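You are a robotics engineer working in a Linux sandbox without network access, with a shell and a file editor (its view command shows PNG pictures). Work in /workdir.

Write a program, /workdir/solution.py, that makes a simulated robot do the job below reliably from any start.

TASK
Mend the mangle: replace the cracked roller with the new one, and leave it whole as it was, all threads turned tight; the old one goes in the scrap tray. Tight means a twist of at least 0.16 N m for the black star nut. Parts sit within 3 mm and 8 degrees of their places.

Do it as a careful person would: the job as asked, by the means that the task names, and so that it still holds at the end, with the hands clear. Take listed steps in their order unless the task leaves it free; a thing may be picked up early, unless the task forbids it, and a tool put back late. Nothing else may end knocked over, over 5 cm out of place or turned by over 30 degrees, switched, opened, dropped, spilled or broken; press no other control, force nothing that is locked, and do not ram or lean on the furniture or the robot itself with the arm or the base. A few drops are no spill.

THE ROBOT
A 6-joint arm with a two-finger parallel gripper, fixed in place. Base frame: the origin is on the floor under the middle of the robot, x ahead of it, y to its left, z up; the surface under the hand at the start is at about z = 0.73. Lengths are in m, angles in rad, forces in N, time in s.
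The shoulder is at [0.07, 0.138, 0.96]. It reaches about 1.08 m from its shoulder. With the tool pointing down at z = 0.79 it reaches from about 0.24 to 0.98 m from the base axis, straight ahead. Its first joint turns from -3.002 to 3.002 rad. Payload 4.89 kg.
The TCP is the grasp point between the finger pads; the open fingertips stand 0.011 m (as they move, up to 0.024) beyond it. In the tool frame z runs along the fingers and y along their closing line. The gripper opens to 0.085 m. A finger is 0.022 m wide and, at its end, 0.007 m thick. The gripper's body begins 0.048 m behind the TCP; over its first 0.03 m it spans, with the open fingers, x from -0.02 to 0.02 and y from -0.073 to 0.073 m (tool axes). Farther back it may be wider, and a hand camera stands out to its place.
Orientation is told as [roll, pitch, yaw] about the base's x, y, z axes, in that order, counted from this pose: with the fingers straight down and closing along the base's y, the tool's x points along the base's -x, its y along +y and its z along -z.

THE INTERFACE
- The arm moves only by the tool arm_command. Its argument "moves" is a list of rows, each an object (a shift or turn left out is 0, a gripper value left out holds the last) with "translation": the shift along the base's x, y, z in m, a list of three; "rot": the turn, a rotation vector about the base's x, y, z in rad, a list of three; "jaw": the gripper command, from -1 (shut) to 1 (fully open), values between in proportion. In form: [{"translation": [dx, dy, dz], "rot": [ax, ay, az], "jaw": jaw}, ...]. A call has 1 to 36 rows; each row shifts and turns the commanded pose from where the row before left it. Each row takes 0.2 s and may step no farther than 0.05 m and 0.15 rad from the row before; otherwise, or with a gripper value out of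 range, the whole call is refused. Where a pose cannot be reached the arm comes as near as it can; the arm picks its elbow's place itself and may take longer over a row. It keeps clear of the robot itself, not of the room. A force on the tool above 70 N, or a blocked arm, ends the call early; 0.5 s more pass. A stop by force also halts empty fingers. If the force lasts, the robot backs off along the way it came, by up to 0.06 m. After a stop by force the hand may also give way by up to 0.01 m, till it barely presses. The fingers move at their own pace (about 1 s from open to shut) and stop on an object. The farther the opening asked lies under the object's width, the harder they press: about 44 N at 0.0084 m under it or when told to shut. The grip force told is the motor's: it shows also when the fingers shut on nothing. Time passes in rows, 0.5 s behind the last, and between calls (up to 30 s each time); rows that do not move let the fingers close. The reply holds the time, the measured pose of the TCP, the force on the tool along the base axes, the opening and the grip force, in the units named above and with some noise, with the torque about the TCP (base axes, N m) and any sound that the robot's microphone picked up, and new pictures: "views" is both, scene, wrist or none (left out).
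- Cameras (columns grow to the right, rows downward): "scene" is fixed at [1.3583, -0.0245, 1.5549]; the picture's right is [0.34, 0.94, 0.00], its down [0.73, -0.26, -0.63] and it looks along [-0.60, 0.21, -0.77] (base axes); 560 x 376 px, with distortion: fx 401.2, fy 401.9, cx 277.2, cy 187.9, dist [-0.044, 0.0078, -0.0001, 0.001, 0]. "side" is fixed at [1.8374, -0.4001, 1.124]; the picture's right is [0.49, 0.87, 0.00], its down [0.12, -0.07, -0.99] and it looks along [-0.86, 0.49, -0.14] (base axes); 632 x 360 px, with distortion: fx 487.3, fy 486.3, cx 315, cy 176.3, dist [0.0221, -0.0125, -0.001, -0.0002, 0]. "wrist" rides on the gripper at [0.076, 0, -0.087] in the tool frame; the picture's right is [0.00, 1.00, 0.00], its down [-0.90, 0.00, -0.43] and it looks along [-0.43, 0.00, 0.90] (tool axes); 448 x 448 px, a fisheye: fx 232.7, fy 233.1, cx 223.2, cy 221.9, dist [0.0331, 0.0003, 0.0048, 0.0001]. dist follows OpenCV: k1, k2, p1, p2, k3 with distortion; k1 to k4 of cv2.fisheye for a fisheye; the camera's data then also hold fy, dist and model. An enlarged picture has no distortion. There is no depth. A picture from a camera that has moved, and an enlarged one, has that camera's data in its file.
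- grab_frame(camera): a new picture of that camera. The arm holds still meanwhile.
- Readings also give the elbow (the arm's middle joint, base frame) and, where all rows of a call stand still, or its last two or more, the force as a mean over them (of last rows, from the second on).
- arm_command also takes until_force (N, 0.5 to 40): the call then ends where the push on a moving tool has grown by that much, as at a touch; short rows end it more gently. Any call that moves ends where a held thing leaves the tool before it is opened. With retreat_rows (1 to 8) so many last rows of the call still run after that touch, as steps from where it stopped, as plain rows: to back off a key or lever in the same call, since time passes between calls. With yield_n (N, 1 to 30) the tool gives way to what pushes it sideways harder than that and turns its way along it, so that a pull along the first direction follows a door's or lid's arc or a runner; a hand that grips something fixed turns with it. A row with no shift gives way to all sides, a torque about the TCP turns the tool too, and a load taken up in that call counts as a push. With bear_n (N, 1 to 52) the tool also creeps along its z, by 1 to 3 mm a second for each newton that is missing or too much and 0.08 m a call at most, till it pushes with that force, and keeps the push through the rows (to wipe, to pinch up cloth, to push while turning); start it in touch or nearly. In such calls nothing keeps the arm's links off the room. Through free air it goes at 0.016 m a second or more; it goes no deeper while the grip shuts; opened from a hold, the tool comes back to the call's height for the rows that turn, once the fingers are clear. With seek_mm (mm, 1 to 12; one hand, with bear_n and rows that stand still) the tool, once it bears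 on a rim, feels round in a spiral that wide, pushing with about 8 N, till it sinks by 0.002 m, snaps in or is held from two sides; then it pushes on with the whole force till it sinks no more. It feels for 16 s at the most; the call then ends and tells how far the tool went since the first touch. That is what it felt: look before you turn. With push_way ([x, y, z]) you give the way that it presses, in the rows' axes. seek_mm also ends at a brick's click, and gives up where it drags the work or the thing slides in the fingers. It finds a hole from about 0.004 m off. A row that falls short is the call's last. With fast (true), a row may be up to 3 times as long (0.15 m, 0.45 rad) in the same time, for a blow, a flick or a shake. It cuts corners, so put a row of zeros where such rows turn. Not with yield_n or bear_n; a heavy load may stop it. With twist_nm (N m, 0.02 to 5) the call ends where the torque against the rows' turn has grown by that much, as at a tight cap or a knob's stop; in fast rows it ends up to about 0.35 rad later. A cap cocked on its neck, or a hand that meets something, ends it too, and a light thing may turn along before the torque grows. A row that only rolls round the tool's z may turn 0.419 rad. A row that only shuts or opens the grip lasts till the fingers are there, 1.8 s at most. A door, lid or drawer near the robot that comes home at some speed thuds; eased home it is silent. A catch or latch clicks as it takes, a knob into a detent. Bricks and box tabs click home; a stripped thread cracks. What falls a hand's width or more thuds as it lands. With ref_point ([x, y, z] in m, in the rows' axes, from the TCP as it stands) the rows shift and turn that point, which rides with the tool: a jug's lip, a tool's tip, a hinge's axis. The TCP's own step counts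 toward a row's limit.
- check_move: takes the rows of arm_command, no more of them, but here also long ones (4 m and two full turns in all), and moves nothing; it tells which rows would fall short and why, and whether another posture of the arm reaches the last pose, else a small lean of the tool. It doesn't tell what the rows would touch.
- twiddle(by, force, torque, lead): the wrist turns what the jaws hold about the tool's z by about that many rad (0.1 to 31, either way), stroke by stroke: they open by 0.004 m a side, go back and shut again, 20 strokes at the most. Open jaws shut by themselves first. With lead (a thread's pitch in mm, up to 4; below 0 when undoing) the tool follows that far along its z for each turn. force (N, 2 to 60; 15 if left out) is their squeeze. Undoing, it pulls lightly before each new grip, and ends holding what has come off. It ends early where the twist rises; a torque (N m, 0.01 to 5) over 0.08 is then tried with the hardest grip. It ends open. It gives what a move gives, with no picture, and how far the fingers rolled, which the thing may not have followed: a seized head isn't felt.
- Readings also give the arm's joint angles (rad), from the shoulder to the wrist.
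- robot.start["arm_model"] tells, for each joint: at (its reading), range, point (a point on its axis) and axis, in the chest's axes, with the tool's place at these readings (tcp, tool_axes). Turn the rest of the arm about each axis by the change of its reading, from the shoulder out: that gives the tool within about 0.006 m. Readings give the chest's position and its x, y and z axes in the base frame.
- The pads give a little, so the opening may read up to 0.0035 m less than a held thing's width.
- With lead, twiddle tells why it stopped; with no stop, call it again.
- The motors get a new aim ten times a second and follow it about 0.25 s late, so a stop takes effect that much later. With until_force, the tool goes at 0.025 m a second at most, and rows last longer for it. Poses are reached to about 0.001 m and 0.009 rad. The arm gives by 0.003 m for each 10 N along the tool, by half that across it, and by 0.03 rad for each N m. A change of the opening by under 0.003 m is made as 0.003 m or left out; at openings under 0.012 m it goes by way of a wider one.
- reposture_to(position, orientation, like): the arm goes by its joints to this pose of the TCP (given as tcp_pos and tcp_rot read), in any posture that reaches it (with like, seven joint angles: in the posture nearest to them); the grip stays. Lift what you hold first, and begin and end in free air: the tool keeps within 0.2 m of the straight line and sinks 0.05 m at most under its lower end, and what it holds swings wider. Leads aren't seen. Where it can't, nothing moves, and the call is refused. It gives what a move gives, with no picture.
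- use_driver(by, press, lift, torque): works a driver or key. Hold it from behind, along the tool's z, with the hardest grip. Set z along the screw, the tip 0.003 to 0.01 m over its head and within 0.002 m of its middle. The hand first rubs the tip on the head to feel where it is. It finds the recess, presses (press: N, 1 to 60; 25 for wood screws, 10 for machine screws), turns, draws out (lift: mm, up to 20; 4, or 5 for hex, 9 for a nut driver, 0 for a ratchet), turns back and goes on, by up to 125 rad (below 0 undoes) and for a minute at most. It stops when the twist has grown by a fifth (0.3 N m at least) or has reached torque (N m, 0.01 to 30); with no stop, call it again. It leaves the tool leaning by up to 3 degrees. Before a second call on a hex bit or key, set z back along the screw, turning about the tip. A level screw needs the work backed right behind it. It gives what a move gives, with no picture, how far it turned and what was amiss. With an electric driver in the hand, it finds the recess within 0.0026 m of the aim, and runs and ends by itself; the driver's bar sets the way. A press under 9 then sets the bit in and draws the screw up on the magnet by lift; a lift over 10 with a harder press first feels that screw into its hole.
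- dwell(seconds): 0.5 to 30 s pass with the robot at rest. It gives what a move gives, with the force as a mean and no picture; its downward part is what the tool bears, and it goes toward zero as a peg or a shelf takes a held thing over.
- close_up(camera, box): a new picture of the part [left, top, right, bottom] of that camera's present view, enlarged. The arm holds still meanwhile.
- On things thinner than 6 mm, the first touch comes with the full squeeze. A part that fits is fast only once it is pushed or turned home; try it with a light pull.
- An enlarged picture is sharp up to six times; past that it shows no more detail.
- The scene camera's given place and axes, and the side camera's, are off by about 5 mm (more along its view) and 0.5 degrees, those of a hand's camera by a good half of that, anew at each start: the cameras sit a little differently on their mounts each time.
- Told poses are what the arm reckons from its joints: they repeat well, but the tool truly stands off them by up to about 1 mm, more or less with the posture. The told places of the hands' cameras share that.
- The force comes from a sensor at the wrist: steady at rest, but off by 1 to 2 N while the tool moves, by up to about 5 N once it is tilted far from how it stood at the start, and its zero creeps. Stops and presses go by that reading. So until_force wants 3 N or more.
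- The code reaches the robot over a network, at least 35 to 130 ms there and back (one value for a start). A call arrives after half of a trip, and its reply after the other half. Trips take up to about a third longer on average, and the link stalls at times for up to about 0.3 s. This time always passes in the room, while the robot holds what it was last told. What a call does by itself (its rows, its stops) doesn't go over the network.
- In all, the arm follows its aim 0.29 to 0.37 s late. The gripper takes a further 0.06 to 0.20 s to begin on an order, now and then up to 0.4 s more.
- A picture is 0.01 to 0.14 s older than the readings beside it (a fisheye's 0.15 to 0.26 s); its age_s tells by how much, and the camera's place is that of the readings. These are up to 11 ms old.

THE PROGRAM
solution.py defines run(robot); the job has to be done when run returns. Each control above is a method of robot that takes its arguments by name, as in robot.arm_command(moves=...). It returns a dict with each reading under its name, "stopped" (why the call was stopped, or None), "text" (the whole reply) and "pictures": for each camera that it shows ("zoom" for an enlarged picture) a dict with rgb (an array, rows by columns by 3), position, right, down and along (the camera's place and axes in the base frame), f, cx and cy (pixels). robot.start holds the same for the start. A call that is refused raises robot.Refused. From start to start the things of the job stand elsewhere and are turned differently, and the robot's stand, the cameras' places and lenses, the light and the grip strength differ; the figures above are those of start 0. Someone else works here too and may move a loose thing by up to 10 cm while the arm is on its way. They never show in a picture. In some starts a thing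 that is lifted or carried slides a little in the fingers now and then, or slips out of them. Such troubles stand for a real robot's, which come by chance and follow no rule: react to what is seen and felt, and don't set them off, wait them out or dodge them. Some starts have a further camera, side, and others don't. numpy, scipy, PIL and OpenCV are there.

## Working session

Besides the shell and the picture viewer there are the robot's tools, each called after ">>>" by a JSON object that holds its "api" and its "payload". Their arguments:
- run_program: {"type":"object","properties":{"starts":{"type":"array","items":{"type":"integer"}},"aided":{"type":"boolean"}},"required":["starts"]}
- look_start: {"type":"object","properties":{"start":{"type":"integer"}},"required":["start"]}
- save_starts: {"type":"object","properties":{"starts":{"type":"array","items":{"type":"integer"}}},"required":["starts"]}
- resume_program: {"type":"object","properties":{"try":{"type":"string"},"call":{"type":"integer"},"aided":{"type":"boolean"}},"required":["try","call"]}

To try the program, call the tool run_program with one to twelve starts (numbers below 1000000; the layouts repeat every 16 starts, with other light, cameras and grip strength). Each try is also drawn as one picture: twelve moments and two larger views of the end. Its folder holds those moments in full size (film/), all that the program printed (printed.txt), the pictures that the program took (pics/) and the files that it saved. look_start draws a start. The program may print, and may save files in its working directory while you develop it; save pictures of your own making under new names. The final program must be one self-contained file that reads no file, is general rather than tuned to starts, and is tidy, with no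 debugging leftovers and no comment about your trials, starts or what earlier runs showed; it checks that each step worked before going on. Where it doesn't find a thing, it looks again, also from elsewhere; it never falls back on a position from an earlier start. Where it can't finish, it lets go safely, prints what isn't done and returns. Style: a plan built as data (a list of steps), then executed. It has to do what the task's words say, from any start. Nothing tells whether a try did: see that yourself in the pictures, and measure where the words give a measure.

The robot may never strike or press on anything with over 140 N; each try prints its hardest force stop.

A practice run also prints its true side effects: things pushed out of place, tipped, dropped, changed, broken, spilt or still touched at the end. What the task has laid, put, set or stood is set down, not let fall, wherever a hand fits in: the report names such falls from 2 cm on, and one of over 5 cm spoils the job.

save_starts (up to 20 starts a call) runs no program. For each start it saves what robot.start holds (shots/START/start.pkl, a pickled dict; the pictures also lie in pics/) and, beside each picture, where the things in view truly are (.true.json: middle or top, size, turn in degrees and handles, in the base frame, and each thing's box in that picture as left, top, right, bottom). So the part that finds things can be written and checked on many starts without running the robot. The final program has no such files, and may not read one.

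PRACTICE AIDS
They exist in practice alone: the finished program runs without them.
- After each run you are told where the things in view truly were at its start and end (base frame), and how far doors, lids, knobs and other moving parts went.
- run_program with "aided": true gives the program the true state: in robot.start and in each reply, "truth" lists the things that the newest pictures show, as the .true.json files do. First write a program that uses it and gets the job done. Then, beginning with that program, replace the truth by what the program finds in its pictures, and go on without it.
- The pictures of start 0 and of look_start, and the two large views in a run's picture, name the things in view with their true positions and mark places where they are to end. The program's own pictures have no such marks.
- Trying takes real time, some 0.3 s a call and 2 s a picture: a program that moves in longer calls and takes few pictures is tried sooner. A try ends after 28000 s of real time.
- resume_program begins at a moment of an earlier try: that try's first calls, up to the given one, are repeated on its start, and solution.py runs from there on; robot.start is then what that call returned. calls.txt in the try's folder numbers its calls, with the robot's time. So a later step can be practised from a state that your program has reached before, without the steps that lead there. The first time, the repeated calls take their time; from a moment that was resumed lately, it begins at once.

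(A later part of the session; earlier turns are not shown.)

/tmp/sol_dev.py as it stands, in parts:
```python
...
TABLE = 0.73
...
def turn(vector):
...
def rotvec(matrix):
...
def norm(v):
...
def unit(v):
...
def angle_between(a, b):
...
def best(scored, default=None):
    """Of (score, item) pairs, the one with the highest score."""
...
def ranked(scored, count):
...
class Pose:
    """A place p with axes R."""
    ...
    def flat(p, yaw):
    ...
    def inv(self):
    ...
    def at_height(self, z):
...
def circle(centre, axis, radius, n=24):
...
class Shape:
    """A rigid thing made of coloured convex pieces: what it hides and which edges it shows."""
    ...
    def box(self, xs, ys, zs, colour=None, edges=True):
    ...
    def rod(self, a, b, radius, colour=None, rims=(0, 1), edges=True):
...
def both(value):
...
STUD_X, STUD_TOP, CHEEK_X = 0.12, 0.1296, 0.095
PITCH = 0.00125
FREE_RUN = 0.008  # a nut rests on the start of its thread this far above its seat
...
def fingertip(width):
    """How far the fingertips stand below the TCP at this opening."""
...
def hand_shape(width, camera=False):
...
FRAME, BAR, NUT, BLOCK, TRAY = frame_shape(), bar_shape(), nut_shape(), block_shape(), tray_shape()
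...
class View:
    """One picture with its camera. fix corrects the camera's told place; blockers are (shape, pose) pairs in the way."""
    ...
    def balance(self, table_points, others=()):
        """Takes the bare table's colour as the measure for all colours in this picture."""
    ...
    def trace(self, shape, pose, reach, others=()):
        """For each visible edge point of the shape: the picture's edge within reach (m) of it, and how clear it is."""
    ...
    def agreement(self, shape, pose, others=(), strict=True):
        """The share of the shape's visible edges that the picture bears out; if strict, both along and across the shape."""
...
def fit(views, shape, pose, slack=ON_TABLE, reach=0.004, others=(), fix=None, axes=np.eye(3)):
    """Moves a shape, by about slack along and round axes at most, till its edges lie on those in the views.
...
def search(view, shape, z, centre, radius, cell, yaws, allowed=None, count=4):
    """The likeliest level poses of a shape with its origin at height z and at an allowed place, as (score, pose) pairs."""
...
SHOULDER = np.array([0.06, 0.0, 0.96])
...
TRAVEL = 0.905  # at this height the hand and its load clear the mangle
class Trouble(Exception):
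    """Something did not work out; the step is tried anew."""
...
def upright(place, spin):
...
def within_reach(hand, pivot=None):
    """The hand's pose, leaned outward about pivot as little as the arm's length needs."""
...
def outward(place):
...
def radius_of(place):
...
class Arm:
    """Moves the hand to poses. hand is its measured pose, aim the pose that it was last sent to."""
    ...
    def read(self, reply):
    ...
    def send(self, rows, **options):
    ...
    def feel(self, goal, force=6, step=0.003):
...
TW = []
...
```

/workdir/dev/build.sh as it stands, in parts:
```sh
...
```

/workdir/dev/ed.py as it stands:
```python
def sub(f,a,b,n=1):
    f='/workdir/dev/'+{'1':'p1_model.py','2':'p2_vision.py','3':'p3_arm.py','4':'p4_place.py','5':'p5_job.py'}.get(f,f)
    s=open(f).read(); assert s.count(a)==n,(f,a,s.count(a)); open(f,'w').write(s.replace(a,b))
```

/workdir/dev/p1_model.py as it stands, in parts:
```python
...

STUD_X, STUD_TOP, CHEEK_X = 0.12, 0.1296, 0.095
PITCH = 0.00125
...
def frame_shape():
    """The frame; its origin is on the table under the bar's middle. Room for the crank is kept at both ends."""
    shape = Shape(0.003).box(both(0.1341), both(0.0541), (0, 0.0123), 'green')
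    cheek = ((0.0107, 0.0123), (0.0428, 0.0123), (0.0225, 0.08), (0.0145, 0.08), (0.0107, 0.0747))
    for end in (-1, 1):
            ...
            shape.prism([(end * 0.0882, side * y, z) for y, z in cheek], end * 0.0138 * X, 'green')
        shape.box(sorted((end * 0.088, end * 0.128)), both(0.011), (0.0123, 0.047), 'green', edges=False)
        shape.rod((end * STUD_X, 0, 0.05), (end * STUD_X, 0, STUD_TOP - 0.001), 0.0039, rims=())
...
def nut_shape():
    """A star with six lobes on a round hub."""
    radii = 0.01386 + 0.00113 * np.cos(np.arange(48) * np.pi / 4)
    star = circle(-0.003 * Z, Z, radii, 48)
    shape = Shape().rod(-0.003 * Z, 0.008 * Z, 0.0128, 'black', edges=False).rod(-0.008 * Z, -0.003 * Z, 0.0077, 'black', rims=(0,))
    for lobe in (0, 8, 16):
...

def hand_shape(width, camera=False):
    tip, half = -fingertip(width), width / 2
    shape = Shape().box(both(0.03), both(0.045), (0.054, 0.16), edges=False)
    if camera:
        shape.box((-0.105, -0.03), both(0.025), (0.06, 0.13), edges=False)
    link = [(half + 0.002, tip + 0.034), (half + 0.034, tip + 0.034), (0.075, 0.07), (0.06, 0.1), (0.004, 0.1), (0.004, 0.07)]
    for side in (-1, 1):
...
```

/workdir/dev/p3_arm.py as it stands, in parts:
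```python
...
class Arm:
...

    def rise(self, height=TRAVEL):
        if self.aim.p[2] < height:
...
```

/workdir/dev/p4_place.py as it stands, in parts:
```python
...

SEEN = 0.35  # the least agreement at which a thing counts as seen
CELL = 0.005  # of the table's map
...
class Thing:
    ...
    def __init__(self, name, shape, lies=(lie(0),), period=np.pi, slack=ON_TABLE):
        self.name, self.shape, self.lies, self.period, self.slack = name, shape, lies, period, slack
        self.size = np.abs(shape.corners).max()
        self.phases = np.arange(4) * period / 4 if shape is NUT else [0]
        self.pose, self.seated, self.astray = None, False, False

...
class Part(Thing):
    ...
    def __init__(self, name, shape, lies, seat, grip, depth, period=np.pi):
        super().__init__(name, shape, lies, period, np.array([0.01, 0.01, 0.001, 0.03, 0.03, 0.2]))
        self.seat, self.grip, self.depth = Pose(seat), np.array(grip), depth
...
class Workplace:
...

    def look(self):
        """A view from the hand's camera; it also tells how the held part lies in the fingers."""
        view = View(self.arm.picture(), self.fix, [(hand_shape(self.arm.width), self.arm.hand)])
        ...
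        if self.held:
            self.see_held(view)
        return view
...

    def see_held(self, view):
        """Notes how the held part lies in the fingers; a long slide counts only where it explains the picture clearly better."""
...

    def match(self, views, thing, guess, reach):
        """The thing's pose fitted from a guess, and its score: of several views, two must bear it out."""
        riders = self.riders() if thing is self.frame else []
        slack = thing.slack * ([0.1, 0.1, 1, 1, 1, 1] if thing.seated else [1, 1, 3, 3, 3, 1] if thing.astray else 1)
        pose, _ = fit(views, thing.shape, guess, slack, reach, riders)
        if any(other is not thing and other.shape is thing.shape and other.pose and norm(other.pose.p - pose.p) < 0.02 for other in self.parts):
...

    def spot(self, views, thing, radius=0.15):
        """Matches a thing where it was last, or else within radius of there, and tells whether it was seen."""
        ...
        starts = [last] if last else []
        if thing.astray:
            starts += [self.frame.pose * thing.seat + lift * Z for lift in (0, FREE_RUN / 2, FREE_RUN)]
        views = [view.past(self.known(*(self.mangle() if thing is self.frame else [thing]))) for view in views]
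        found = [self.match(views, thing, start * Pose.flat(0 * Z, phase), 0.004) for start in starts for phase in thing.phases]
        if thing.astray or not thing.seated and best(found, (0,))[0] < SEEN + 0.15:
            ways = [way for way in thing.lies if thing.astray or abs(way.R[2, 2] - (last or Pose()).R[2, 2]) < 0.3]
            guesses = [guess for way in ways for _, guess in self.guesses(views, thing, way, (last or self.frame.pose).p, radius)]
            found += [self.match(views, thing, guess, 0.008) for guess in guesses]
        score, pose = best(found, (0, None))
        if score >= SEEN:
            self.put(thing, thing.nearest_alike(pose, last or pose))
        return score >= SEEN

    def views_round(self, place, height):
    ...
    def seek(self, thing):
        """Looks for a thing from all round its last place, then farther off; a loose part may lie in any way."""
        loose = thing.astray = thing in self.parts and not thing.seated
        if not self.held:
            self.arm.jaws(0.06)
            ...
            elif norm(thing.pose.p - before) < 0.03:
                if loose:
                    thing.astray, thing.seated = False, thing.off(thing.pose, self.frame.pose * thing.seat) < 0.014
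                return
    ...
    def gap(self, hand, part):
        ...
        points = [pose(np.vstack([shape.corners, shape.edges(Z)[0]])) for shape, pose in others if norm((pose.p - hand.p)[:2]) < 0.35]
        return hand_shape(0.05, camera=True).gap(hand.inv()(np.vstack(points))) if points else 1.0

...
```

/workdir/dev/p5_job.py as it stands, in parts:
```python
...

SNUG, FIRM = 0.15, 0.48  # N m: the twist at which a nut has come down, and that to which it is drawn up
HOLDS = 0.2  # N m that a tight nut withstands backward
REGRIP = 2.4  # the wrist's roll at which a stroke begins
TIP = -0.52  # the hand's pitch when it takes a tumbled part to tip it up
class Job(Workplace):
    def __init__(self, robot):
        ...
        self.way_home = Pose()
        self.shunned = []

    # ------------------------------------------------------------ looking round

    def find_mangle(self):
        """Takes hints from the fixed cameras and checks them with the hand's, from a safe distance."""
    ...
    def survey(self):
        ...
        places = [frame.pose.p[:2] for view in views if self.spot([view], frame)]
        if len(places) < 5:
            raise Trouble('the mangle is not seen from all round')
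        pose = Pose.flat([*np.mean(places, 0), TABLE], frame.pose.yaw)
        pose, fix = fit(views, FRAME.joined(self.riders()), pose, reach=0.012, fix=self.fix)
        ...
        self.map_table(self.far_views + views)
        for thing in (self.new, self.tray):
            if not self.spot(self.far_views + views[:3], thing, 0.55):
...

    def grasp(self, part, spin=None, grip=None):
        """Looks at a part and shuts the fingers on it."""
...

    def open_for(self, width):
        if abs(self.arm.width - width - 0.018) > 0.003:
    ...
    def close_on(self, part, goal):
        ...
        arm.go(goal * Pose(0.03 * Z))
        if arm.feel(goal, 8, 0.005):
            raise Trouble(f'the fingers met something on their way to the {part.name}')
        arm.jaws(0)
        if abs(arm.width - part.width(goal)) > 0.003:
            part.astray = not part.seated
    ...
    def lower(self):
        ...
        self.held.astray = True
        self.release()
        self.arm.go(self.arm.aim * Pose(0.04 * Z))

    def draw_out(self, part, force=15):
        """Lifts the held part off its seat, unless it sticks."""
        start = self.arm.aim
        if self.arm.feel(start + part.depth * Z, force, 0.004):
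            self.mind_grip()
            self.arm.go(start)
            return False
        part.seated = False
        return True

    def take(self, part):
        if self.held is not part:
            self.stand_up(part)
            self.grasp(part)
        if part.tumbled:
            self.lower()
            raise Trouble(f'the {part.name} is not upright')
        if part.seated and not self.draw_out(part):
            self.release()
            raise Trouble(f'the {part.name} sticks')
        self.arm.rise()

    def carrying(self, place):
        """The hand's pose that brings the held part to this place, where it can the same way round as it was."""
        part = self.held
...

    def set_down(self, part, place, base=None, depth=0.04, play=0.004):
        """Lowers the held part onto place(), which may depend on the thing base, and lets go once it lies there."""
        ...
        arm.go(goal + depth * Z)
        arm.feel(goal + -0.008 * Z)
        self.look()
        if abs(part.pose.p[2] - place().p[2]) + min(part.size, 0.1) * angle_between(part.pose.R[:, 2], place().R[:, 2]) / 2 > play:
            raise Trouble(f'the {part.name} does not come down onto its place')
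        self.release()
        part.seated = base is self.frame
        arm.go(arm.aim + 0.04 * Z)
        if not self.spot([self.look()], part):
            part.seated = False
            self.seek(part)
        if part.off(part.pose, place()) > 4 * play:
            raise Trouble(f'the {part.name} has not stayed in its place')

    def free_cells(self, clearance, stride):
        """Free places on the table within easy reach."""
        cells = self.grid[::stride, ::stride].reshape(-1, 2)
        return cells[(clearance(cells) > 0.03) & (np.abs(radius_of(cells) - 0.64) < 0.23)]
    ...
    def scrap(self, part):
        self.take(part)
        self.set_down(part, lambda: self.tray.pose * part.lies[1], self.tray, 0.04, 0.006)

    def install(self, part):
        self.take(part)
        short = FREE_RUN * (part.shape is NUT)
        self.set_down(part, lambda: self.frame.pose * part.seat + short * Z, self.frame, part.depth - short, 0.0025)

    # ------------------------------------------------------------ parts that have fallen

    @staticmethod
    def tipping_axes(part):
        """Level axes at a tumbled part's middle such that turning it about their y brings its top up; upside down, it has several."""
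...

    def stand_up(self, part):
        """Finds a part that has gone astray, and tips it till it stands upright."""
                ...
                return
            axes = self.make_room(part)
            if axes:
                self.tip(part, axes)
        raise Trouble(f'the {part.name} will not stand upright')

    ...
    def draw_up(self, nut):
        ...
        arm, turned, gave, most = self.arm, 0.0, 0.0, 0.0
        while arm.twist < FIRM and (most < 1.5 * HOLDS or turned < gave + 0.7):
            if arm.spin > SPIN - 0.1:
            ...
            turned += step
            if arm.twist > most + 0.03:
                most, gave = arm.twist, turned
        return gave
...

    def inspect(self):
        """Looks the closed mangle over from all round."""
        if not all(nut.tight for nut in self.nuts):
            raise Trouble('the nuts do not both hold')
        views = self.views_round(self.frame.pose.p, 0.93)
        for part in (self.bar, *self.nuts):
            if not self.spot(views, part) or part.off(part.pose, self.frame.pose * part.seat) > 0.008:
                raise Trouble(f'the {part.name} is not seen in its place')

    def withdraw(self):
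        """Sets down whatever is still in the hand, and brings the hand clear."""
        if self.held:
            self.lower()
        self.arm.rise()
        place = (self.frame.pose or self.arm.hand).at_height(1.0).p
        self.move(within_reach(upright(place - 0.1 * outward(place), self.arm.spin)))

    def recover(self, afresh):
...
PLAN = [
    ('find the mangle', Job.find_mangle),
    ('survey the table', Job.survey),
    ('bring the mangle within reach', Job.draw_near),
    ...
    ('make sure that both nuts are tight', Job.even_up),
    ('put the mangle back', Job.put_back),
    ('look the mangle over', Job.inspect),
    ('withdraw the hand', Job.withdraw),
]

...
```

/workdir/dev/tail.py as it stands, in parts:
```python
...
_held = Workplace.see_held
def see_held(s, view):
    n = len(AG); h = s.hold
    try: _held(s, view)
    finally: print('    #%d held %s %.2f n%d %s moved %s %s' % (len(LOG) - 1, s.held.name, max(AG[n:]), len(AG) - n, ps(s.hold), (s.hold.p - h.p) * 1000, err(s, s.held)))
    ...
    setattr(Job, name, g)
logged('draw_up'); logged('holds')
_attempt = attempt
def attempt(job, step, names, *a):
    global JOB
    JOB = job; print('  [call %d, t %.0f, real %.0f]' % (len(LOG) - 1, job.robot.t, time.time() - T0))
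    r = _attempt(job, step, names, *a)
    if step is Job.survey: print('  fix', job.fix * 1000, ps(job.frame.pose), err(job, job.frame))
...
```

View /tmp/m.png

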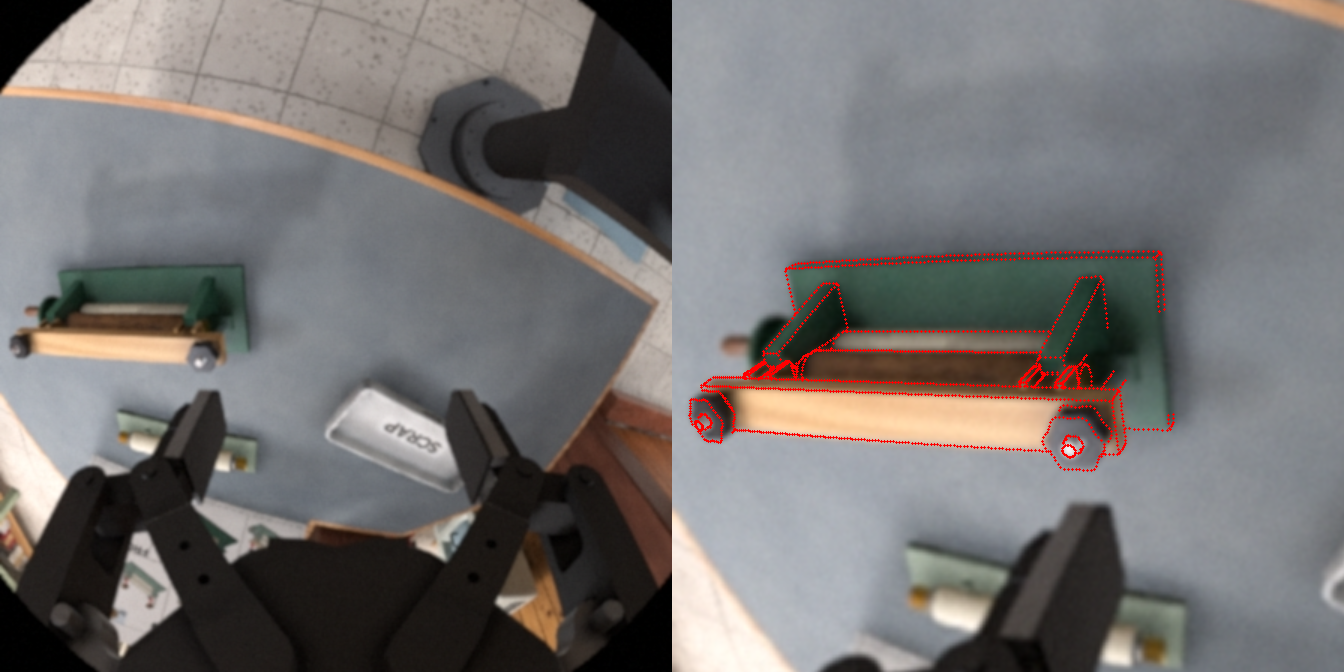

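```bash
cd /workdir && cat > /tmp/drop.py <<'E'
import pickle,glob,numpy as np
np.set_printoptions(precision=3,suppress=True)
for f in sorted(glob.glob('/workdir/runs/01[2-7]_*/log.pkl')):
    log=pickle.load(open(f,'rb'))
    for i,(n,k,r) in enumerate(log):
        if 'left the tool' in (r.get('stopped') or ''):
            print(f.split('/')[-2],i)
            for j in range(i-4,i+1):
                n,k,r=log[j]; print('   ',j,'t%.1f'%r['t'],len(k.get('moves',[])),r['tcp_pos'],r['gripper_width'],(r.get('stopped') or '')[:20],r.get('heard'))
            for j in range(i,min(i+25,len(log))):
                if log[j][2].get('truth'):
                    c=[(t['name'][-6:],t['centre'],t.get('yaw'),t.get('tilt')) for t in log[j][2]['truth'] if 'centre' in t and any(w in t['name'] for w in ('nut','bar','mangle'))]
                    print('   ',j,c); break
E
python3 /tmp/drop.py; cat dev/fake.py | head -70
```

```text
015_start14 68
    64 t140.7 1 [0.3296, -0.4457, 0.7622] 0.0294  None
    65 t142.3 4 [0.3296, -0.4457, 0.9058] 0.0294  None
    66 t143.2 1 [0.3294, -0.4455, 0.9054] 0.0294  None
    67 t144.2 1 [0.3297, -0.4454, 0.9052] 0.0294  None
    68 t145.6 3 [0.3295, -0.4449, 0.8064] 0.0 stopped in row 3: th None
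    68 [('mangle', [0.476, -0.637, 0.795], -74.0, 0), ('ng bar', [0.47, -0.615, 0.832], -74.0, 3), ('ar nut', [0.234, -0.547, 0.739], -116.0, 175), ('ar nut', [0.503, -0.73, 0.846], -74.0, 0)]
015_start5 126
    122 t245.5 7 [0.7524, 0.1525, 0.852] 0.046  None
    123 t246.9 1 [0.7525, 0.1525, 0.8521] 0.0279  None
    124 t249.6 10 [0.7523, 0.1525, 0.8908] 0.0279  None
    125 t250.5 1 [0.7521, 0.1523, 0.9053] 0.0279  None
    126 t252.3 4 [0.7213, 0.2716, 0.9053] 0.0 stopped in row 4: th thud
    126 [('mangle', [0.787, 0.152, 0.795], 0.0, 0), ('ng bar', [0.726, 0.257, 0.736], 11.0, 0), ('ar nut', [0.685, 0.031, 0.738], 59.0, 0), ('ar nut', [0.884, 0.032, 0.738], 58.0, 0), ('eaflet', [1.021, 0.547, 0.863], -48.0, 0)]
017_start31 279
    275 t519.1 1 [0.5611, -0.4454, 0.7869] 0.048  None
    276 t520.4 1 [0.5612, -0.4451, 0.7848] 0.048  None
    277 t522.4 6 [0.5605, -0.446, 0.7548] 0.048  None
    278 t524.4 1 [0.5606, -0.4462, 0.7549] 0.0301  None
    279 t526.2 4 [0.5611, -0.4464, 0.9055] 0.0 stopped in row 4: th thud
    279 [('mangle', [0.452, -0.589, 0.795], -86.0, 0), ('ng bar', [0.45, -0.566, 0.832], -86.0, 1), ('ar nut', [0.548, -0.627, 0.745], -126.0, 157), ('ar nut', [0.581, -0.686, 0.738], 153.0, 0), ('eaflet', [0.915, -0.424, 0.863], -91.0, 0)]
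017_start31 332
    328 t650.9 28 [0.4986, -0.3053, 0.8236] 0.0477  None
    329 t652.5 4 [0.4742, -0.309, 0.7882] 0.0477  None
    330 t654.7 7 [0.4896, -0.3068, 0.7622] 0.0477  None
    331 t656.3 1 [0.4895, -0.3068, 0.7622] 0.0291  None
    332 t658.7 14 [0.5047, -0.3047, 0.7837] 0.0 stopped in row 9: th None
    332 [('mangle', [0.452, -0.589, 0.795], -86.0, 0), ('ng bar', [0.45, -0.566, 0.832], -86.0, 1), ('ar nut', [0.523, -0.305, 0.738], -79.0, 0), ('ar nut', [0.581, -0.687, 0.738], 154.0, 0), ('eaflet', [0.915, -0.424, 0.863], -91.0, 0)]
017_start32 322
    318 t572.4 1 [0.5494, -0.0182, 0.7847] 0.0461  None
    319 t574.3 6 [0.5494, -0.0181, 0.7555] 0.0461  None
    320 t575.9 1 [0.5493, -0.0181, 0.7555] 0.03  None
    321 t577.4 4 [0.5487, -0.0176, 0.9054] 0.03  None
    322 t579.0 6 [0.6535, 0.0046, 0.9049] 0.0 stopped in row 5: th thud
    322 [('mangle', [0.819, 0.058, 0.795], 19.0, 0), ('ng bar', [0.798, 0.05, 0.832], 20.0, 1), ('ar nut', [0.629, 0.001, 0.738], -2.0, 180), ('ar nut', [0.909, -0.039, 0.738], -161.0, 0)]
"""kinematic stand-in with oracle vision: exercises the job's logic only"""
from dbg import *
class Bot:
    class Refused(Exception): pass
    def __init__(s,F,tumble=None):
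        s.start=pickle.load(open('/workdir/shots/5/start.pkl','rb')); s.H=Pose(s.start['tcp_pos']); s.w=.085; s.F=F; s.T={}; s.held=None; s.ang={}; s.n=0; s.tw=0; s.tumble=tumble or {}; s.low=9
    def arm_command(s,moves,**k):
        stop=None; s.n+=1; j=g['JOB']
        for m in moves:
            t=np.array(m.get('translation',[0,0,0.])); r=np.array(m.get('rot',[0,0,0.]))
            assert norm(t)<=.05 and (norm(r)<=.15 or norm(r)<.419 and norm(np.cross(r,s.H.R[:,2]))<.01),m
            s.H=Pose(s.H.p+t,turn(r)@s.H.R)
            if 'jaw' in m:
                s.w=(m['jaw']+1)*.0425; 
                if s.w>0 and s.held:
                    p=s.T[s.held]; P=j.things[s.held]
                    if p.p[2]<.755 and not 'roller' in s.held: print('   put',s.held,ps(p))
                    s.held=None
                if s.w==0:
                    n=min([p.name for p in j.parts],key=lambda n:norm(s.T[n].p-s.H(-.02*Z))); s.held=n; s.hold=s.H.inv()*s.T[n]; s.w=j.things[n].width(s.H); s.tw=0; s.F0=s.H.inv()*s.T['mangle'] if n=='spring bar' and j.nuts[0].seated else None; s.all={k:s.H.inv()*v for k,v in s.T.items()}
            if s.held:
                P=j.things[s.held]; s.T[s.held]=s.H*s.hold
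                if s.F0:
                    for q in j.mangle(): s.T[q.name]=s.H*s.all[q.name]
                z=s.T[s.held](P.shape.corners)[:,2].min(); seat=s.T['mangle']*P.seat
                if 'nut' in s.held and P.seated:
                    a=s.ang[s.held]=s.ang.get(s.held,0)-r[2]; s.tw=float(np.clip(s.tw-r[2]*8,-.3,max(.03,a*.5))) if a>0 else .03
                    if s.tw>k.get('twist_nm',9): stop='twist'
                elif k.get('until_force') and t[2]<0:
                    floor=seat.p[2]+FREE_RUN*('nut' in s.held) if norm((s.T[s.held].p-seat.p)[:2])<.01 else s.T[s.held].p[2]-z+TABLE+.004*(s.held=='cracked roller')
                    d=floor-s.T[s.held].p[2]
                    if d>0: s.H=s.H+d*Z; s.T[s.held]=s.H*s.hold; stop='touch'
                if s.held in s.tumble and not P.seated and s.H.p[2]>.9 and norm(t[:2])>.01:
                    s.T[s.held]=Pose.flat([*(s.T['mangle']([0,.12,0])[:2]),TABLE],2.)*P.lies[s.tumble.pop(s.held)]; s.held=None; s.w=0; stop='left'
            s.low=min(s.low,s.H(hand_shape(s.w,True).corners)[:,2].min()); assert abs(spin_of(s.H))<2.97,spin_of(s.H)
            if stop: break
        return dict(tcp_pos=s.H.p,tcp_rot=Rotation.from_matrix(s.H.R).as_euler('xyz'),gripper_width=s.w,wrist_force=[0,0,0],moment=[0,0,s.tw],stopped=stop,pictures=s.start['pictures'],t=s.n,**{'joint angles':[spin_of(s.H)]})
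def go(F,tumble=None):
    b=Bot(F,tumble)
    def survey(j):
        j.put(j.frame,F); j.put(j.new,Pose.flat([.75,.42,.757],0.3)); j.tray.pose=Pose.flat([.45,.36,TABLE],.3); j.grid=level_grid(F.p,.7,CELL); j.table=(abs(j.grid[...,0]-.75)<.4)&(abs(j.grid[...,1]-.1)<.42); j.back=(np.array([.6,.39]),np.array([-.2,.98])); b.T={n:t.pose for n,t in j.things.items()}
        b.H=j.arm.aim=j.arm.hand; j.arm.spin=spin_of(b.H)
    def spot(j,v,t,r=0):
        if t.seated: j.put(j.frame,b.T['mangle'])
        j.put(t,t.nearest_alike(b.T[t.name],t.pose)); return True
    Workplace.spot=spot; Workplace.see_held=lambda j,v:None; Workplace.balance=lambda j,v:None
    P=g['PLAN']; P[0]=('x',lambda j:None); P[1]=('s',survey)
    g['run'](b); print('lowest hand point',b.low)
    for p in g['JOB'].parts: print(p.name,ps(b.T['mangle'].inv()*b.T[p.name]))
if __name__=='__main__':
    go(Pose.flat([.9,.14,TABLE],.3),{'first nut':1,'second nut':2,'first block':1,'second block':4})
```

```bash
cd /workdir && cp -r dev/p[1-5]*.py /tmp/ && mkdir -p dev/v17 && cp dev/p[1-5]*.py dev/v17/ && cat > /tmp/e.py <<'E'
import sys; sys.path.insert(0,'/workdir/dev')
from ed import sub
# ---- model
sub('1','radii = 0.01386 + 0.00113','radii = 0.0137 + 0.00113')
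sub('1','0.008 * Z, 0.0128,','0.008 * Z, 0.0126,')
sub('1','STUD_X, STUD_TOP, CHEEK_X = 0.12, 0.1296, 0.095','BASE_TOP, STUD_X, STUD_TOP, CHEEK_X = 0.0123, 0.12, 0.1296, 0.095')
sub('1',"(0, 0.0123), 'green')","(0, BASE_TOP), 'green')")
sub('1','((0.0107, 0.0123), (0.0428, 0.0123),','((0.0107, BASE_TOP), (0.0428, BASE_TOP),')
sub('1','both(0.011), (0.0123, 0.047)','both(0.011), (BASE_TOP, 0.047)')
sub('1','''def hand_shape(width, camera=False):
    tip, half = -fingertip(width), width / 2
    shape = Shape().box(both(0.03), both(0.045), (0.054, 0.16), edges=False)
    if camera:
        shape.box((-0.105, -0.03), both(0.025), (0.06, 0.13), edges=False)
''','''def hand_shape(width, ample=False):
    """The hand as it hides things from its camera; ample: with that camera and the wrist, as it needs room."""
    tip, half = -fingertip(width), width / 2
    shape = Shape().box(both(0.03), both(0.045), (0.054, 0.16), edges=False)
    if ample:
        shape.box((-0.105, -0.03), both(0.025), (0.06, 0.13), edges=False)
        shape.rod(0.054 * Z, 0.07 * Z, 0.045, edges=False).rod(0.07 * Z, 0.3 * Z, 0.06, edges=False)
''')
# ---- arm
sub('3','''    def rise(self, height=TRAVEL):''','''    def settle(self):
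        """Lets the held part, which bears on a rim, feel round for its hole."""
        self.send([dict(translation=[0, 0, 0])] * 2, bear_n=8, seek_mm=4, push_way=[0, 0, -1])
        self.aim = self.hand

    def rise(self, height=TRAVEL):''')
# ---- places
sub('4','SEEN = 0.35  # the least agreement at which a thing counts as seen','SEEN, SURE = 0.35, 0.5  # the agreements at which a thing counts as seen, and as seen beyond doubt')
sub('4','np.array([0.01, 0.01, 0.001, 0.03, 0.03, 0.2])','np.array([0.01, 0.01, 1e-5, 0.03, 0.03, 0.2])')
sub('4','''    def look(self):
        """A view from the hand's camera; it also tells how the held part lies in the fingers."""''','''    def look(self, lifted=True):
        """A view from the hand's camera; it also tells how the held part lies in the fingers."""''')
sub('4','self.see_held(view)','self.see_held(view, lifted)')
s=open('/workdir/dev/p4_place.py').read()
a=s.index('    def see_held('); b=s.index('    def match(')
s=s[:a]+'''    def see_held(self, view, lifted):
        """Notes how the held part lies in the fingers. Once it is lifted, a slide counts only if it explains the picture clearly better."""
        part, axes = self.held, turn(self.arm.hand.yaw * Z)

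        def matched(shifts, pitches, sideways=1e-5, down=1e-5):
            slack = np.array([sideways, 0.0005, down, 0.01, 0.04, 0.2 if part.shape is NUT else 0.01])
            guesses = [Pose(part.pose.p + axes @ shift, turn(pitch * axes[:, 1]) @ part.pose.R @ turn(phase * Z))
                       for shift, pitch, phase in itertools.product(shifts, pitches, part.phases)]
            poses = [fit([view], part.shape, guess, slack, axes=axes)[0] for guess in guesses]
            return best(((view.agreement(part.shape, pose), pose) for pose in poses if pose.p[2] < part.pose.p[2] + 0.0005), (0, None))

        score, pose = matched([0 * Z], [0], sideways=1e-5 if lifted else 0.001)
        if lifted and score < SURE + 0.2:
            sunk = matched([-0.002 * Z, -0.005 * Z], (0, -0.1, 0.1), down=0.002)
            shifted = matched([-0.003 * X, 0.003 * X], (0, -0.1, 0.1), sideways=0.002)
            score, pose = best([(score, pose), (sunk[0] - 0.1, sunk[1]), (shifted[0] - 0.15, shifted[1])])
        if score >= SEEN:
            part.pose, self.hold = pose, self.arm.hand.inv() * pose

'''+s[b:]
open('/workdir/dev/p4_place.py','w').write(s)
sub('4','''        slack = thing.slack * ([0.1, 0.1, 1, 1, 1, 1] if thing.seated else [1, 1, 3, 3, 3, 1] if thing.astray else 1)
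''','''        slack = thing.slack * ([0.1, 0.1, 1, 1, 1, 1] if thing.seated else [1, 1, 1, 3, 3, 1] if thing.astray else 1)
        if thing.astray or thing.seated and len(views) > 1:
            slack[2] = 0.003
''')
sub('4','''    def spot(self, views, thing, radius=0.15):''','''    def spot(self, views, thing, radius=0.15, least=SEEN):''')
sub('4','''        if thing.astray:
            starts += [self.frame.pose * thing.seat + lift * Z for lift in (0, FREE_RUN / 2, FREE_RUN)]
''','''        if thing.astray:
            starts += [self.frame.pose * thing.seat * Pose(lift * Z, turn(pitch * Y))
                       for lift in np.arange(0, thing.depth, 0.004) for pitch in ((0, -0.12, 0.12) if thing.long else (0,))]
''')
sub('4','''        if thing.astray or not thing.seated and best(found, (0,))[0] < SEEN + 0.15:
''','''        if thing.astray or not thing.seated and best(found, (0,))[0] < SURE:
''')
sub('4','''            found += [self.match(views, thing, guess, 0.008) for guess in guesses]
        score, pose = best(found, (0, None))
        if score >= SEEN:
            self.put(thing, thing.nearest_alike(pose, last or pose))
        return score >= SEEN
''','''            if thing.astray and not thing.long:
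                guesses += [guess for way in ways for _, guess in self.guesses(views, thing, way + BASE_TOP * Z, self.frame.pose.p, 0.14)[:2]]
            found += [self.match(views, thing, guess, 0.008) for guess in guesses]
            if thing.long:
                found += [self.match(views, thing, pose + shift, 0.008) for _, pose in ranked(found, 2) for shift in circle(0 * Z, Z, 0.012, 6)]
        score, pose = best(found, (0, None))
        if score >= least:
            self.put(thing, thing.nearest_alike(pose, last or pose))
        return score >= least
''')
sub('4','''        self.size = np.abs(shape.corners).max()
''','''        self.size = np.abs(shape.corners).max()
        self.long = self.size > 0.05
''')
sub('4','''        """Looks for a thing from all round its last place, then farther off; a loose part may lie in any way."""
        loose = thing.astray = thing in self.parts and not thing.seated
''','''        """Looks for a thing from all round its last place, then farther off; a part may lie in any way."""
        if thing.seated:
            self.seek(self.frame)
        thing.astray, thing.seated = thing in self.parts, False
''')
sub('4','''                if loose:
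''','''                if thing.astray:
''')
sub('4','hand_shape(0.05, camera=True)','hand_shape(0.05, ample=True)')
E
python3 /tmp/e.py && grep -n "size > 0.05" dev/p5_job.py; python3 - <<'E'
import pickle,glob
for f in sorted(glob.glob('/workdir/runs/01[2-7]_*/log.pkl')):
    log=pickle.load(open(f,'rb')); print(f.split('/')[-2][-8:],max(r.get('grasp_force',0) for n,k,r in log),end='; ')
E
```

```text
204:        for swivel in np.radians(np.arange(-90, 90, 15) if part.size > 0.05 else [0]):
_start18 38.7; _start19 38.5; _start20 41.7; _start21 43.7; _start22 38.5; _start23 40.5; _start24 37.6; _start25 41.5; _start14 37.6; 3_start2 45.7; 3_start5 44.7; 3_start6 35.3; _start14 37.7; 4_start2 45.7; 4_start4 40.4; 4_start5 44.5; 4_start6 35.6; 4_start7 43.8; _start14 37.5; 5_start2 45.5; 5_start4 40.6; 5_start5 44.7; 5_start6 35.7; 5_start7 43.5; _start14 37.7; 6_start2 45.6; 6_start4 40.4; 6_start5 44.8; 6_start6 35.5; 6_start7 43.7; _start26 44.5; _start27 40.5; _start28 33.5; _start29 35.6; _start30 0.3; _start31 37.5; _start32 41.4; _start33 45.5; _start39 43.7; _start40 38.6; 
```

```bash
cd /workdir && cat > /tmp/e.py <<'E'
import sys; sys.path.insert(0,'/workdir/dev')
from ed import sub
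def block(a,b,new):
    f='/workdir/dev/p5_job.py'; s=open(f).read(); i=s.index(a); j=s.index(b,i); open(f,'w').write(s[:i]+new+s[j:])
sub('5','SNUG, FIRM = 0.15, 0.48','SNUG, FIRM = 0.15, 0.5')
sub('5','HOLDS = 0.2 ','HOLDS = 0.26 ')
sub('5','''        self.shunned = []
''','''        self.hints, self.shunned, self.blocked = [], [], []
''')
block('    def find_mangle(','    def survey(','''    def take_hints(self):
        """Where the fixed cameras seem to show the mangle, and after that a fan of places before the arm."""
        hints = []
        for name, picture in self.robot.start['pictures'].items():
            if name != 'wrist':
                hints += self.guesses([View(picture)], self.frame, lie(0), SHOULDER + 0.3 * X, 1.0)[:2 if name == 'scene' else 1]
        self.hints = [pose for _, pose in ranked(hints, 3) if 0.3 < radius_of(pose.p) < 1.1]
        for angle in (0, -0.6, 0.6, -1.2, 1.2):
            self.hints.append(Pose(SHOULDER + turn(angle * Z) @ outward(self.arm.hand.p) * 0.7).at_height(TABLE))

    def find_mangle(self):
        """Checks one hint after the other with the hand's camera, from a safe distance."""
        home = np.array(self.robot.start['tcp_pos'])
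        for _ in self.hints:
            hint, self.hints = self.hints[0], self.hints[1:] + self.hints[:1]
            spin = np.copysign(1.57, self.arm.spin)
            for radius, z in ((radius_of(home), max(home[2], 1.02)), (max(radius_of(hint.p) - 0.25, 0.4), 1.02)):
                self.move(upright((SHOULDER + radius * outward(hint.p)) * [1, 1, 0] + z * Z, spin))
            self.put(self.frame, hint)
            self.far_views.append(self.look())
            if self.spot(self.far_views[-1:], self.frame, 0.3, SURE):
                for view in self.far_views:
                    self.balance(view)
                return
        raise Trouble('the mangle is not to be found')

''')
sub('5','''        if len(places) < 5:
''','''        if len(places) < 5:
            self.find_mangle()
''')
block('    def grasp(','    def open_for(','''    def grasps(self, part, grip):
        """The poses in which the hand can take a part, each with its cost. Small loose parts may also be taken aslant or crosswise."""
        place = part.pose.p
        if part.tumbled and not part.long:
            axes, grip = self.tipping_axes(part)[0], 0.02 * Z
        else:
            axes = Pose.flat(place, part.pose.yaw)
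        hands = [(0, pose * Pose(grip)) for pose in part.alike(axes)]
        if not part.seated and not part.long:
            for pose, yaw, pitch in itertools.product(part.alike(axes), (0, np.pi / 2), (0, -0.25, 0.25, -0.5, 0.5)):
                hands.append((8 + 4 * abs(pitch) + yaw, pose * Pose(R=turn(yaw * Z) @ turn(pitch * Y)) * Pose(grip + 0.004 * abs(pitch) * Z)))
        return [(cost + 20 * sum(norm(hand.p - other.p) < 0.02 and norm(rotvec(hand.R @ other.R.T)) < 0.2 for other in self.blocked),
                 within_reach(hand, place)) for cost, hand in hands]

    def grasp(self, part, spin=None, grip=None):
        """Looks at a part and shuts the fingers on it."""
        arm = self.arm

        def hand():
            if part.shape is NUT and part.seated:
                return upright((self.frame.pose * part.seat).at_height(part.pose.p[2]).p + part.grip, arm.spin)
            choices = self.grasps(part, part.grip if grip is None else grip)
            return best((-cost - self.awkward(pose, part, spin), pose) for cost, pose in choices)[1]

        for stand in (lambda: within_reach(hand().at_height(TRAVEL)), lambda: hand() * Pose(0.032 * Z))[:1 + int(part.pose.p[2] < 0.825)]:
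            self.open_for(part.width(hand()))
            self.find(part, stand)
        if part.shape is NUT and part.seated:
            arm.roll(self.biting(part, spin or 0))
        goal = hand()
        self.open_for(part.width(goal))
        if norm(rotvec(goal.R @ arm.aim.R.T)) > 0.15:
            self.move(goal * Pose(0.032 * Z))
        self.close_on(part, goal)

''')
sub('5','''        if arm.feel(goal, 8, 0.005):
''','''        if arm.feel(goal, 8, 0.005):
            self.blocked.append(goal)
            part.astray = not part.seated
''')
block('    def take(','    def carrying(','''    def take(self, part):
        if self.held is not part:
            self.stand_up(part)
            self.grasp(part)
            self.look(lifted=False)
            if not self.draw_out(part):
                self.release()
                raise Trouble(f'the {part.name} sticks')
        if part.tumbled:
            self.lower()
            raise Trouble(f'the {part.name} is not upright')
        self.arm.rise()

''')
sub('5','def set_down(self, part, place, base=None, depth=0.04, play=0.004):','def set_down(self, part, place, base=None, depth=0.04):')
block('''        arm.feel(goal + -0.008 * Z)
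''','    def free_cells(','''        arm.feel(goal + -0.008 * Z)
        if base is self.frame and arm.hand.p[2] > goal.p[2] + PLAY:
            arm.settle()
        self.look()
        miss = abs(part.pose.p[2] - place().p[2]) + min(part.size, 0.1) * angle_between(part.pose.R[:, 2], place().R[:, 2]) / 2
        if miss > (0.007 if base else 0.012):
            raise Trouble(f'the {part.name} does not come down onto its place')
        self.release()
        part.pose, part.seated = part.pose.at_height(place().p[2]), base is self.frame
        arm.go(arm.aim + 0.04 * Z)
        if miss > PLAY or not self.spot([self.look()], part):
            self.seek(part)
        if part.pose.p[2] > place().p[2] + PLAY or part.off(part.pose, place()) > (0.01 if base is self.frame else 0.025):
            raise Trouble(f'the {part.name} has not stayed in its place')

''')
sub('5','REGRIP = 2.4 ','PLAY = 0.0025  # how far a part may stay above its place\nREGRIP = 2.4 ')
sub('5','if part.size > 0.05 else','if part.long else')
sub('5','self.tray, 0.04, 0.006)','self.tray)')
block('    def install(','    # -----','''    def install(self, part):
        self.take(part)
        if not part.long and (self.hold.R[2, 2] < 0.98 or part.shape is BLOCK and abs(self.hold.R[1, 1]) < 0.9):
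            self.lay_aside(part)
            self.take(part)
        short = FREE_RUN * (part.shape is NUT)
        self.set_down(part, lambda: self.frame.pose * part.seat + short * Z, self.frame, part.depth - short)

''')
sub('5','''    def stand_up(self, part):''','''    def topple(self, bar):
        """Lays the bar over from its side onto its face."""
        self.grasp(bar, grip=0.026 * Z)
        lean = Pose(bar.pose.p + 0.015 * Z, turn(-0.6 * unit(bar.pose.lean)))
        self.arm.go(self.arm.aim + 0.015 * Z, lean * Pose(-bar.pose.p) * self.arm.aim, step=0.01)
        self.lower()

    def stand_up(self, part):''')
sub('5','''            axes = self.make_room(part)
            if axes:
                self.tip(part, axes)
''','''            if part.long:
                self.topple(part)
            elif axes := self.make_room(part):
                self.tip(part, axes)
''')
sub('5','''            if arm.twist > most + 0.03:
''','''            if arm.twist > most + 0.03 or arm.twist < HOLDS / 2:
''')
sub('5','(most < 1.5 * HOLDS or turned','(most < HOLDS or turned')
block('''        self.release()
        arm.rise()
        self.find(nut,''','    # -----','''        self.release()
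        arm.rise()
        nut.pose, nut.tight = nut.pose.at_height(TABLE + nut.seat.p[2]), holds

    def slacken(self, nut):
        self.grasp(nut, 1.5)
        self.arm.roll(-1.5, PITCH)
        self.release()
        self.arm.rise()

    def even_up(self):
        """Tightening one nut can ease the other: goes from one to the other till both hold. Failing that, begins anew with the weaker."""
        for anew in range(4):
            order = sorted(self.nuts, key=lambda nut: nut.tight)
            if anew:
                for nut in order:
                    self.slacken(nut)
                self.doubt_nuts()
            for nut in order * 2:
                if not nut.tight:
                    self.tighten(nut)
            if all(nut.tight for nut in self.nuts):
                return
        print('  both nuts are drawn up, but one turns back more easily than the other')

''')
block('    def inspect(','    def withdraw(','''    def inspect(self):
        """Looks the closed mangle over from all round; a nut that is not down on the bar is screwed on anew."""
        views = self.views_round(self.frame.pose.p, 0.93)
        for part in (self.bar, *self.nuts):
            if not self.spot(views, part):
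                self.seek(part)
        for nut in self.nuts:
            if not nut.seated or self.run_out(nut.pose * Pose(nut.grip), nut) > PLAY:
                self.unscrew(nut)
                self.install(nut)
                self.screw_down(nut)
                self.even_up()
                raise Trouble(f'the {nut.name} was not down on the bar')
        if self.bar.off(self.bar.pose, self.frame.pose * self.bar.seat) > 0.012:
            raise Trouble('the spring bar is not seen in its place')

''')
sub('5','self.run_out(nut.pose * Pose(nut.grip), nut) > PLAY','nut.pose.p[2] > TABLE + nut.seat.p[2] + PLAY')
sub('5','''    ('find the mangle', Job.find_mangle),
''','''    ('look for the mangle', Job.take_hints),
    ('make sure of the mangle', Job.find_mangle),
''')
sub('5','''    ('put the mangle back', Job.put_back),
    ('look the mangle over', Job.inspect),
''','''    ('look the mangle over', Job.inspect),
    ('put the mangle back', Job.put_back),
''')
sub('5','tries=6','tries=8')
sub('5','''            return True
        except Trouble as trouble:''','''            return True
        except (Trouble, ValueError, RuntimeError) as trouble:''')
sub('tail.py','''def see_held(s, view):
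    n = len(AG); h = s.hold
    try: _held(s, view)''','''def see_held(s, view, lifted):
    n = len(AG); h = s.hold
    try: _held(s, view, lifted)''')
sub('tail.py',"logged('draw_up'); logged('holds')","""logged('draw_up'); logged('holds')
_settle = Arm.settle
def settle(s):
    p = s.hand.p; _settle(s); print('  settle #%d moved %s F %s' % (len(LOG) - 1, (s.hand.p - p) * 1000, s.force)); print('    ' + s.reply['text'][:400].replace('\\n', ' | '))
Arm.settle = settle""")
sub('fake.py',"P[0]=('x',lambda j:None); P[1]=('s',survey)","P[0]=P[1]=('x',lambda j:None); P[2]=('s',survey)")
sub('fake.py',"see_held=lambda j,v:None","see_held=lambda j,v,l:None")
sub('fake.py',"{'first nut':1,","{'spring bar':1,'first nut':1,")
E
python3 /tmp/e.py && time python3 dev/fake.py | grep -v "roll q6\|STOP\|\[call" | cut -c1-150 | tail -70
```

```text
x
x
s
bring the mangle within reach
unscrew the first nut
lay the first nut aside
  the arm was stopped (left)
  the first nut has slipped out
   put first nut [530.  70. 738.] y54.8 lUP[  0.  -0. -10.]
   put first nut [530.   70.  744.8] y-5.2 lUP[ 5.  -8.7  0. ]
   put first nut [530.  70. 738.] y-5.2 l[-0. -0.]
   put first nut [560. 130. 738.] y-42.8 l[-0.  0.]
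unscrew the second nut
lay the second nut aside
  the arm was stopped (left)
  the second nut has slipped out
   put second nut [530.   10.  743.4] y-134.0 lUP[ 0. 10.  0.]
   put second nut [530.  10. 738.] y-134.0 l[-0. -0.]
   put second nut [780. -10. 738.] y-162.8 l[-0. -0.]
lay the spring bar aside
  the arm was stopped (left)
  the spring bar has slipped out
   put spring bar [754.5 234.6 744.9] y114.6 lUP[0.  8.3 5.6]
   put spring bar [754.5 234.6 740.7] y114.6 l[-8.8 19.3]
   put spring bar [880.  280.  740.7] y17.2 l[20.3  6.3]
  the spring bar has not stayed in its place
   put spring bar [640.  240.  740.7] y17.2 l[20.3  6.3]
  the spring bar has not stayed in its place
   put spring bar [820.  -80.  740.7] y-162.8 l[-20.3  -6.3]
  the spring bar has not stayed in its place
   put spring bar [ 710.  -140.   740.7] y-162.8 l[-20.3  -6.3]
  the spring bar has not stayed in its place
   put spring bar [520.  200.  740.7] y-147.8 l[-18.  -11.3]
  the spring bar has not stayed in its place
   put spring bar [ 910.  -160.   740.7] y-162.8 l[-20.3  -6.3]
  the spring bar has not stayed in its place
   put spring bar [540.   20.  740.7] y-27.8 l[18.8 -9.9]
  the spring bar has not stayed in its place
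Not done: lay the spring bar aside; lay the first block aside; lay the second block aside; put the cracked roller in the scrap tray; fit the new rolle
  [end call 506, t 506, real 19]
lowest hand point 0.7251581146341498
spring bar [-268.4  -21.7   11.7] y-45.0 l[ 15. -15.]
cracked roller [ 0.  0. 60.] y0.0 l[-0.  0.]
new roller [ 50.4 298.4  28. ] y0.0 l[-0.  0.]
first block [-95.   -0.   82.6] y0.0 l[-0.  0.]
second block [95.  -0.  82.6] y0.0 l[-0.  0.]
first nut [-216.8   77.5    9. ] y-60.0 l[-0.  0.]
second nut [ -48.  -121.2    9. ] y180.0 l[-0.  0.]
real	0m19.469s
user	0m18.929s
sys	0m0.321s
```

```bash
cd /workdir && python3 - <<'E'
import sys; sys.path.insert(0,'/workdir/dev')
from ed import sub
sub('5','            for nut in order * 2:\n','            for nut in order * 2 + order[:1]:\n')
sub('fake.py',"{'spring bar':1,'first nut':1,","{'first nut':1,")
E
cat > dev/t14.py <<'E'
import sys,re; sys.path.insert(0,'/workdir/dev')
from dbg import *
from multiprocessing import Pool
g['print']=lambda *a,**k:None
def fixof(run):
    m=re.search(r'fix \[(.*?)\]',open(f'/workdir/runs/{run}/trace.txt').read()); return np.array(m.group(1).split(),float)/1000
class R:
    def __init__(s,st): s.start=st
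def one(s):
    run=f'017_start{s}'; log=logof(run); fix=fixof(run); tr=open(f'/workdir/runs/{run}/trace.txt').read()
    ev={int(i):n for i,n in re.findall(r'#(\d+) held (\w+ \w+)',tr)}
    job=Job(R(log[0][2])); out=[]; last=None; job.robot.truth=None
    for v in views_of(log,fix):
        if v.i not in ev: last=None; continue
        part=job.things[ev[v.i]]; n=[b for a,b in TN.items() if part.name.endswith(a)][0]; ts=truth(v,n)
        if not ts: continue
        t=min(ts,key=lambda t:norm(np.array(t['centre'])-v.H.p))
        if t['tilt']>20: continue
        P=Pose.flat(t['centre'],np.radians(t['yaw'])); job.arm.hand=v.H; job.held=part
        v.grey=np.array([100,102,104.])
        if last is not part:
            part.pose=P+v.H.R@[0.0005,0,0]; job.hold=v.H.inv()*part.pose; job.see_held(v,False); last=part; continue
        h=job.hold; res=[]
        for dz in (0.004,0):
            job.hold=h+dz*Z; part.pose=v.H*job.hold; job.see_held(v,True); res.append((v.H.R.T@(part.pose.p-P.p)*1000)[[0,2]])
        out.append((part.name.split()[-1],s,v.i,*res))
    return out
if __name__=='__main__':
    with Pool(2) as p: O=sum(p.map(one,(26,27,28,29,31,32,33,39,40)),[])
    for k in ('nut','block','bar','roller'):
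        o=[x for x in O if x[0]==k]; A=np.array([x[4] for x in o]); B=np.array([x[3] for x in o])
        print(k,len(o),'none: rms',np.sqrt((A**2).mean(0)),'max',np.abs(A).max(0),' slid 4: rms',np.sqrt((B**2).mean(0)),'missed',(B[:,1]>2.5).sum())
        print('   ',[(x[1],x[2],x[4].round(1).tolist()) for x in o if np.abs(x[4]).max()>2][:10])
E
time python3 dev/t14.py
```

```text
nut 98 none: rms [0.6 0.7] max [1.7 3.5]  slid 4: rms [0.6 0.7] missed 0
    [(29, 382, [0.5, -3.3]), (29, 385, [0.8, -3.5])]
block 54 none: rms [0.7 0.4] max [1.7 0.9]  slid 4: rms [0.7 0.7] missed 1
    []
bar 27 none: rms [0.4 0.5] max [1.1 1. ]  slid 4: rms [0.4 4. ] missed 27
    []
roller 45 none: rms [0.6 0.8] max [1.2 2.7]  slid 4: rms [0.5 2.8] missed 24
    [(27, 234, [0.8, -2.7]), (27, 237, [0.5, -2.4])]
real	1m27.193s
user	2m36.000s
sys	0m1.366s
```

```bash
cd /workdir && python3 - <<'E'
import sys,json,glob; sys.path.insert(0,'/workdir/dev')
L=[]
for i in range(16):
    tr=json.load(open(glob.glob(f'/workdir/shots/{i}/pics/*scene.true.json')[0])); tr=tr if isinstance(tr,list) else tr['things']
    L.append([t for t in tr if t['name']=='mangle' and 'centre' in t][0]['centre'][:2])
open('/workdir/dev/x_common.py','w').write('''
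LAYS = np.array(%r)
def layout(robot):
    t = [t for t in robot.start['truth'] if t['name'] == 'mangle' and 'centre' in t][0]
    return int(norm(LAYS - t['centre'][:2]).argmin())
def verdict(job):
    tr = [t for t in job.robot.grab_frame(camera='scene')['truth'] if 'centre' in t]; t0 = [t for t in job.robot.start['truth'] if t['name'] == 'mangle' and 'centre' in t][0]
    m = [t for t in tr if t['name'] == 'mangle'][0]; F = Pose.flat([*m['centre'][:2], TABLE], np.radians(m['yaw'])) * Pose(-0.023 * X)
    print('  END mangle moved %%s yaw %%.0f;' %% ((np.array(m['centre']) - t0['centre'])[:2] * 1000, m['yaw'] - t0['yaw']), '; '.join('%%s %%s t%%s' %% (t['name'].split()[-1][:3] if 'roller' not in t['name'] else t['name'][:3], (F.inv()(t['centre']) * 1000).round().astype(int).tolist(), t.get('tilt')) for t in tr if t['name'] in list(TN.values())[2:]))
''' % L)
print(L)
E
cat > dev/x_a.py <<'E'
MIS = {2: {'first nut': (2, 0), 'second nut': (0, 2.2)}, 3: {'first nut': (-1.8, 1.8)}, 4: {'first block': (1.8, 0), 'second block': (0, 2.5)},
       5: {'spring bar': (2.2, 0), 'second nut': (0, -3)}, 6: {'new roller': (2.5, 0), 'first block': (-2.5, 1.5)}}
_set_down = Job.set_down
def set_down(s, part, place, base=None, depth=0.04):
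    off = MIS.get(layout(s.robot), {}).pop(part.name, None) if base is s.frame else None
    if off:
        print('  forced offset', part.name, off); true = place; place = lambda: true() + s.frame.pose.R @ np.r_[off, 0] / 1000
    return _set_down(s, part, place, base, depth)
Job.set_down = set_down
def extra(job):
    verdict(job)
    if not all(n.seated for n in job.nuts): return
    job.way_home = Pose([0.0, 0.02, 0]); job.shift_mangle(0.02, 0.86)
    for nut in job.nuts:
        job.grasp(nut, 0); TW.clear()
        for _ in range(12): job.arm.roll(job.arm.spin - 0.012)
        print('  after carry', nut.name, nut.tight, ' '.join(TW)); job.release(); job.arm.rise()
E
dev/build.sh dev "dev/x_common.py dev/x_a.py"; python3 dev/fake.py | grep -v "roll q6\|STOP\|\[call\|put \|draw_up\|holds" | cut -c1-150 | tail -16
```

```text
[[0.951, 0.149], [0.441, -0.433], [0.758, 0.091], [0.966, 0.053], [0.709, 0.163], [0.787, 0.152], [0.498, 0.638], [0.387, -0.575], [0.878, -0.037], [0.931, -0.038], [0.364, -0.558], [0.906, 0.028], [0.9, -0.066], [0.72, 0.411], [0.476, -0.637], [0.452, -0.589]]
1650 solution.py
screw the first nut down
set the second nut on its stud
screw the second nut down
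make sure that both nuts are tight
look the mangle over
withdraw the hand
The mangle is mended.
  [end call 802, t 802, real 30]
lowest hand point 0.7251581146341498
spring bar [  0.   0. 102.] y-0.0 l[-0. -0.]
cracked roller [-364.9  343.2   20.8] y-0.0 l[-0. -0.]
new roller [-0.  0. 60.] y-0.0 l[-0. -0.]
first block [-95.    0.   82.6] y-0.0 l[-0.  0.]
second block [95.  -0.  82.6] y-0.0 l[ 0. -0.]
first nut [-120.     0.   116.5] y57.0 l[-0. -0.]
second nut [120.   -0.  116.5] y-57.2 l[ 0. -0.]
```

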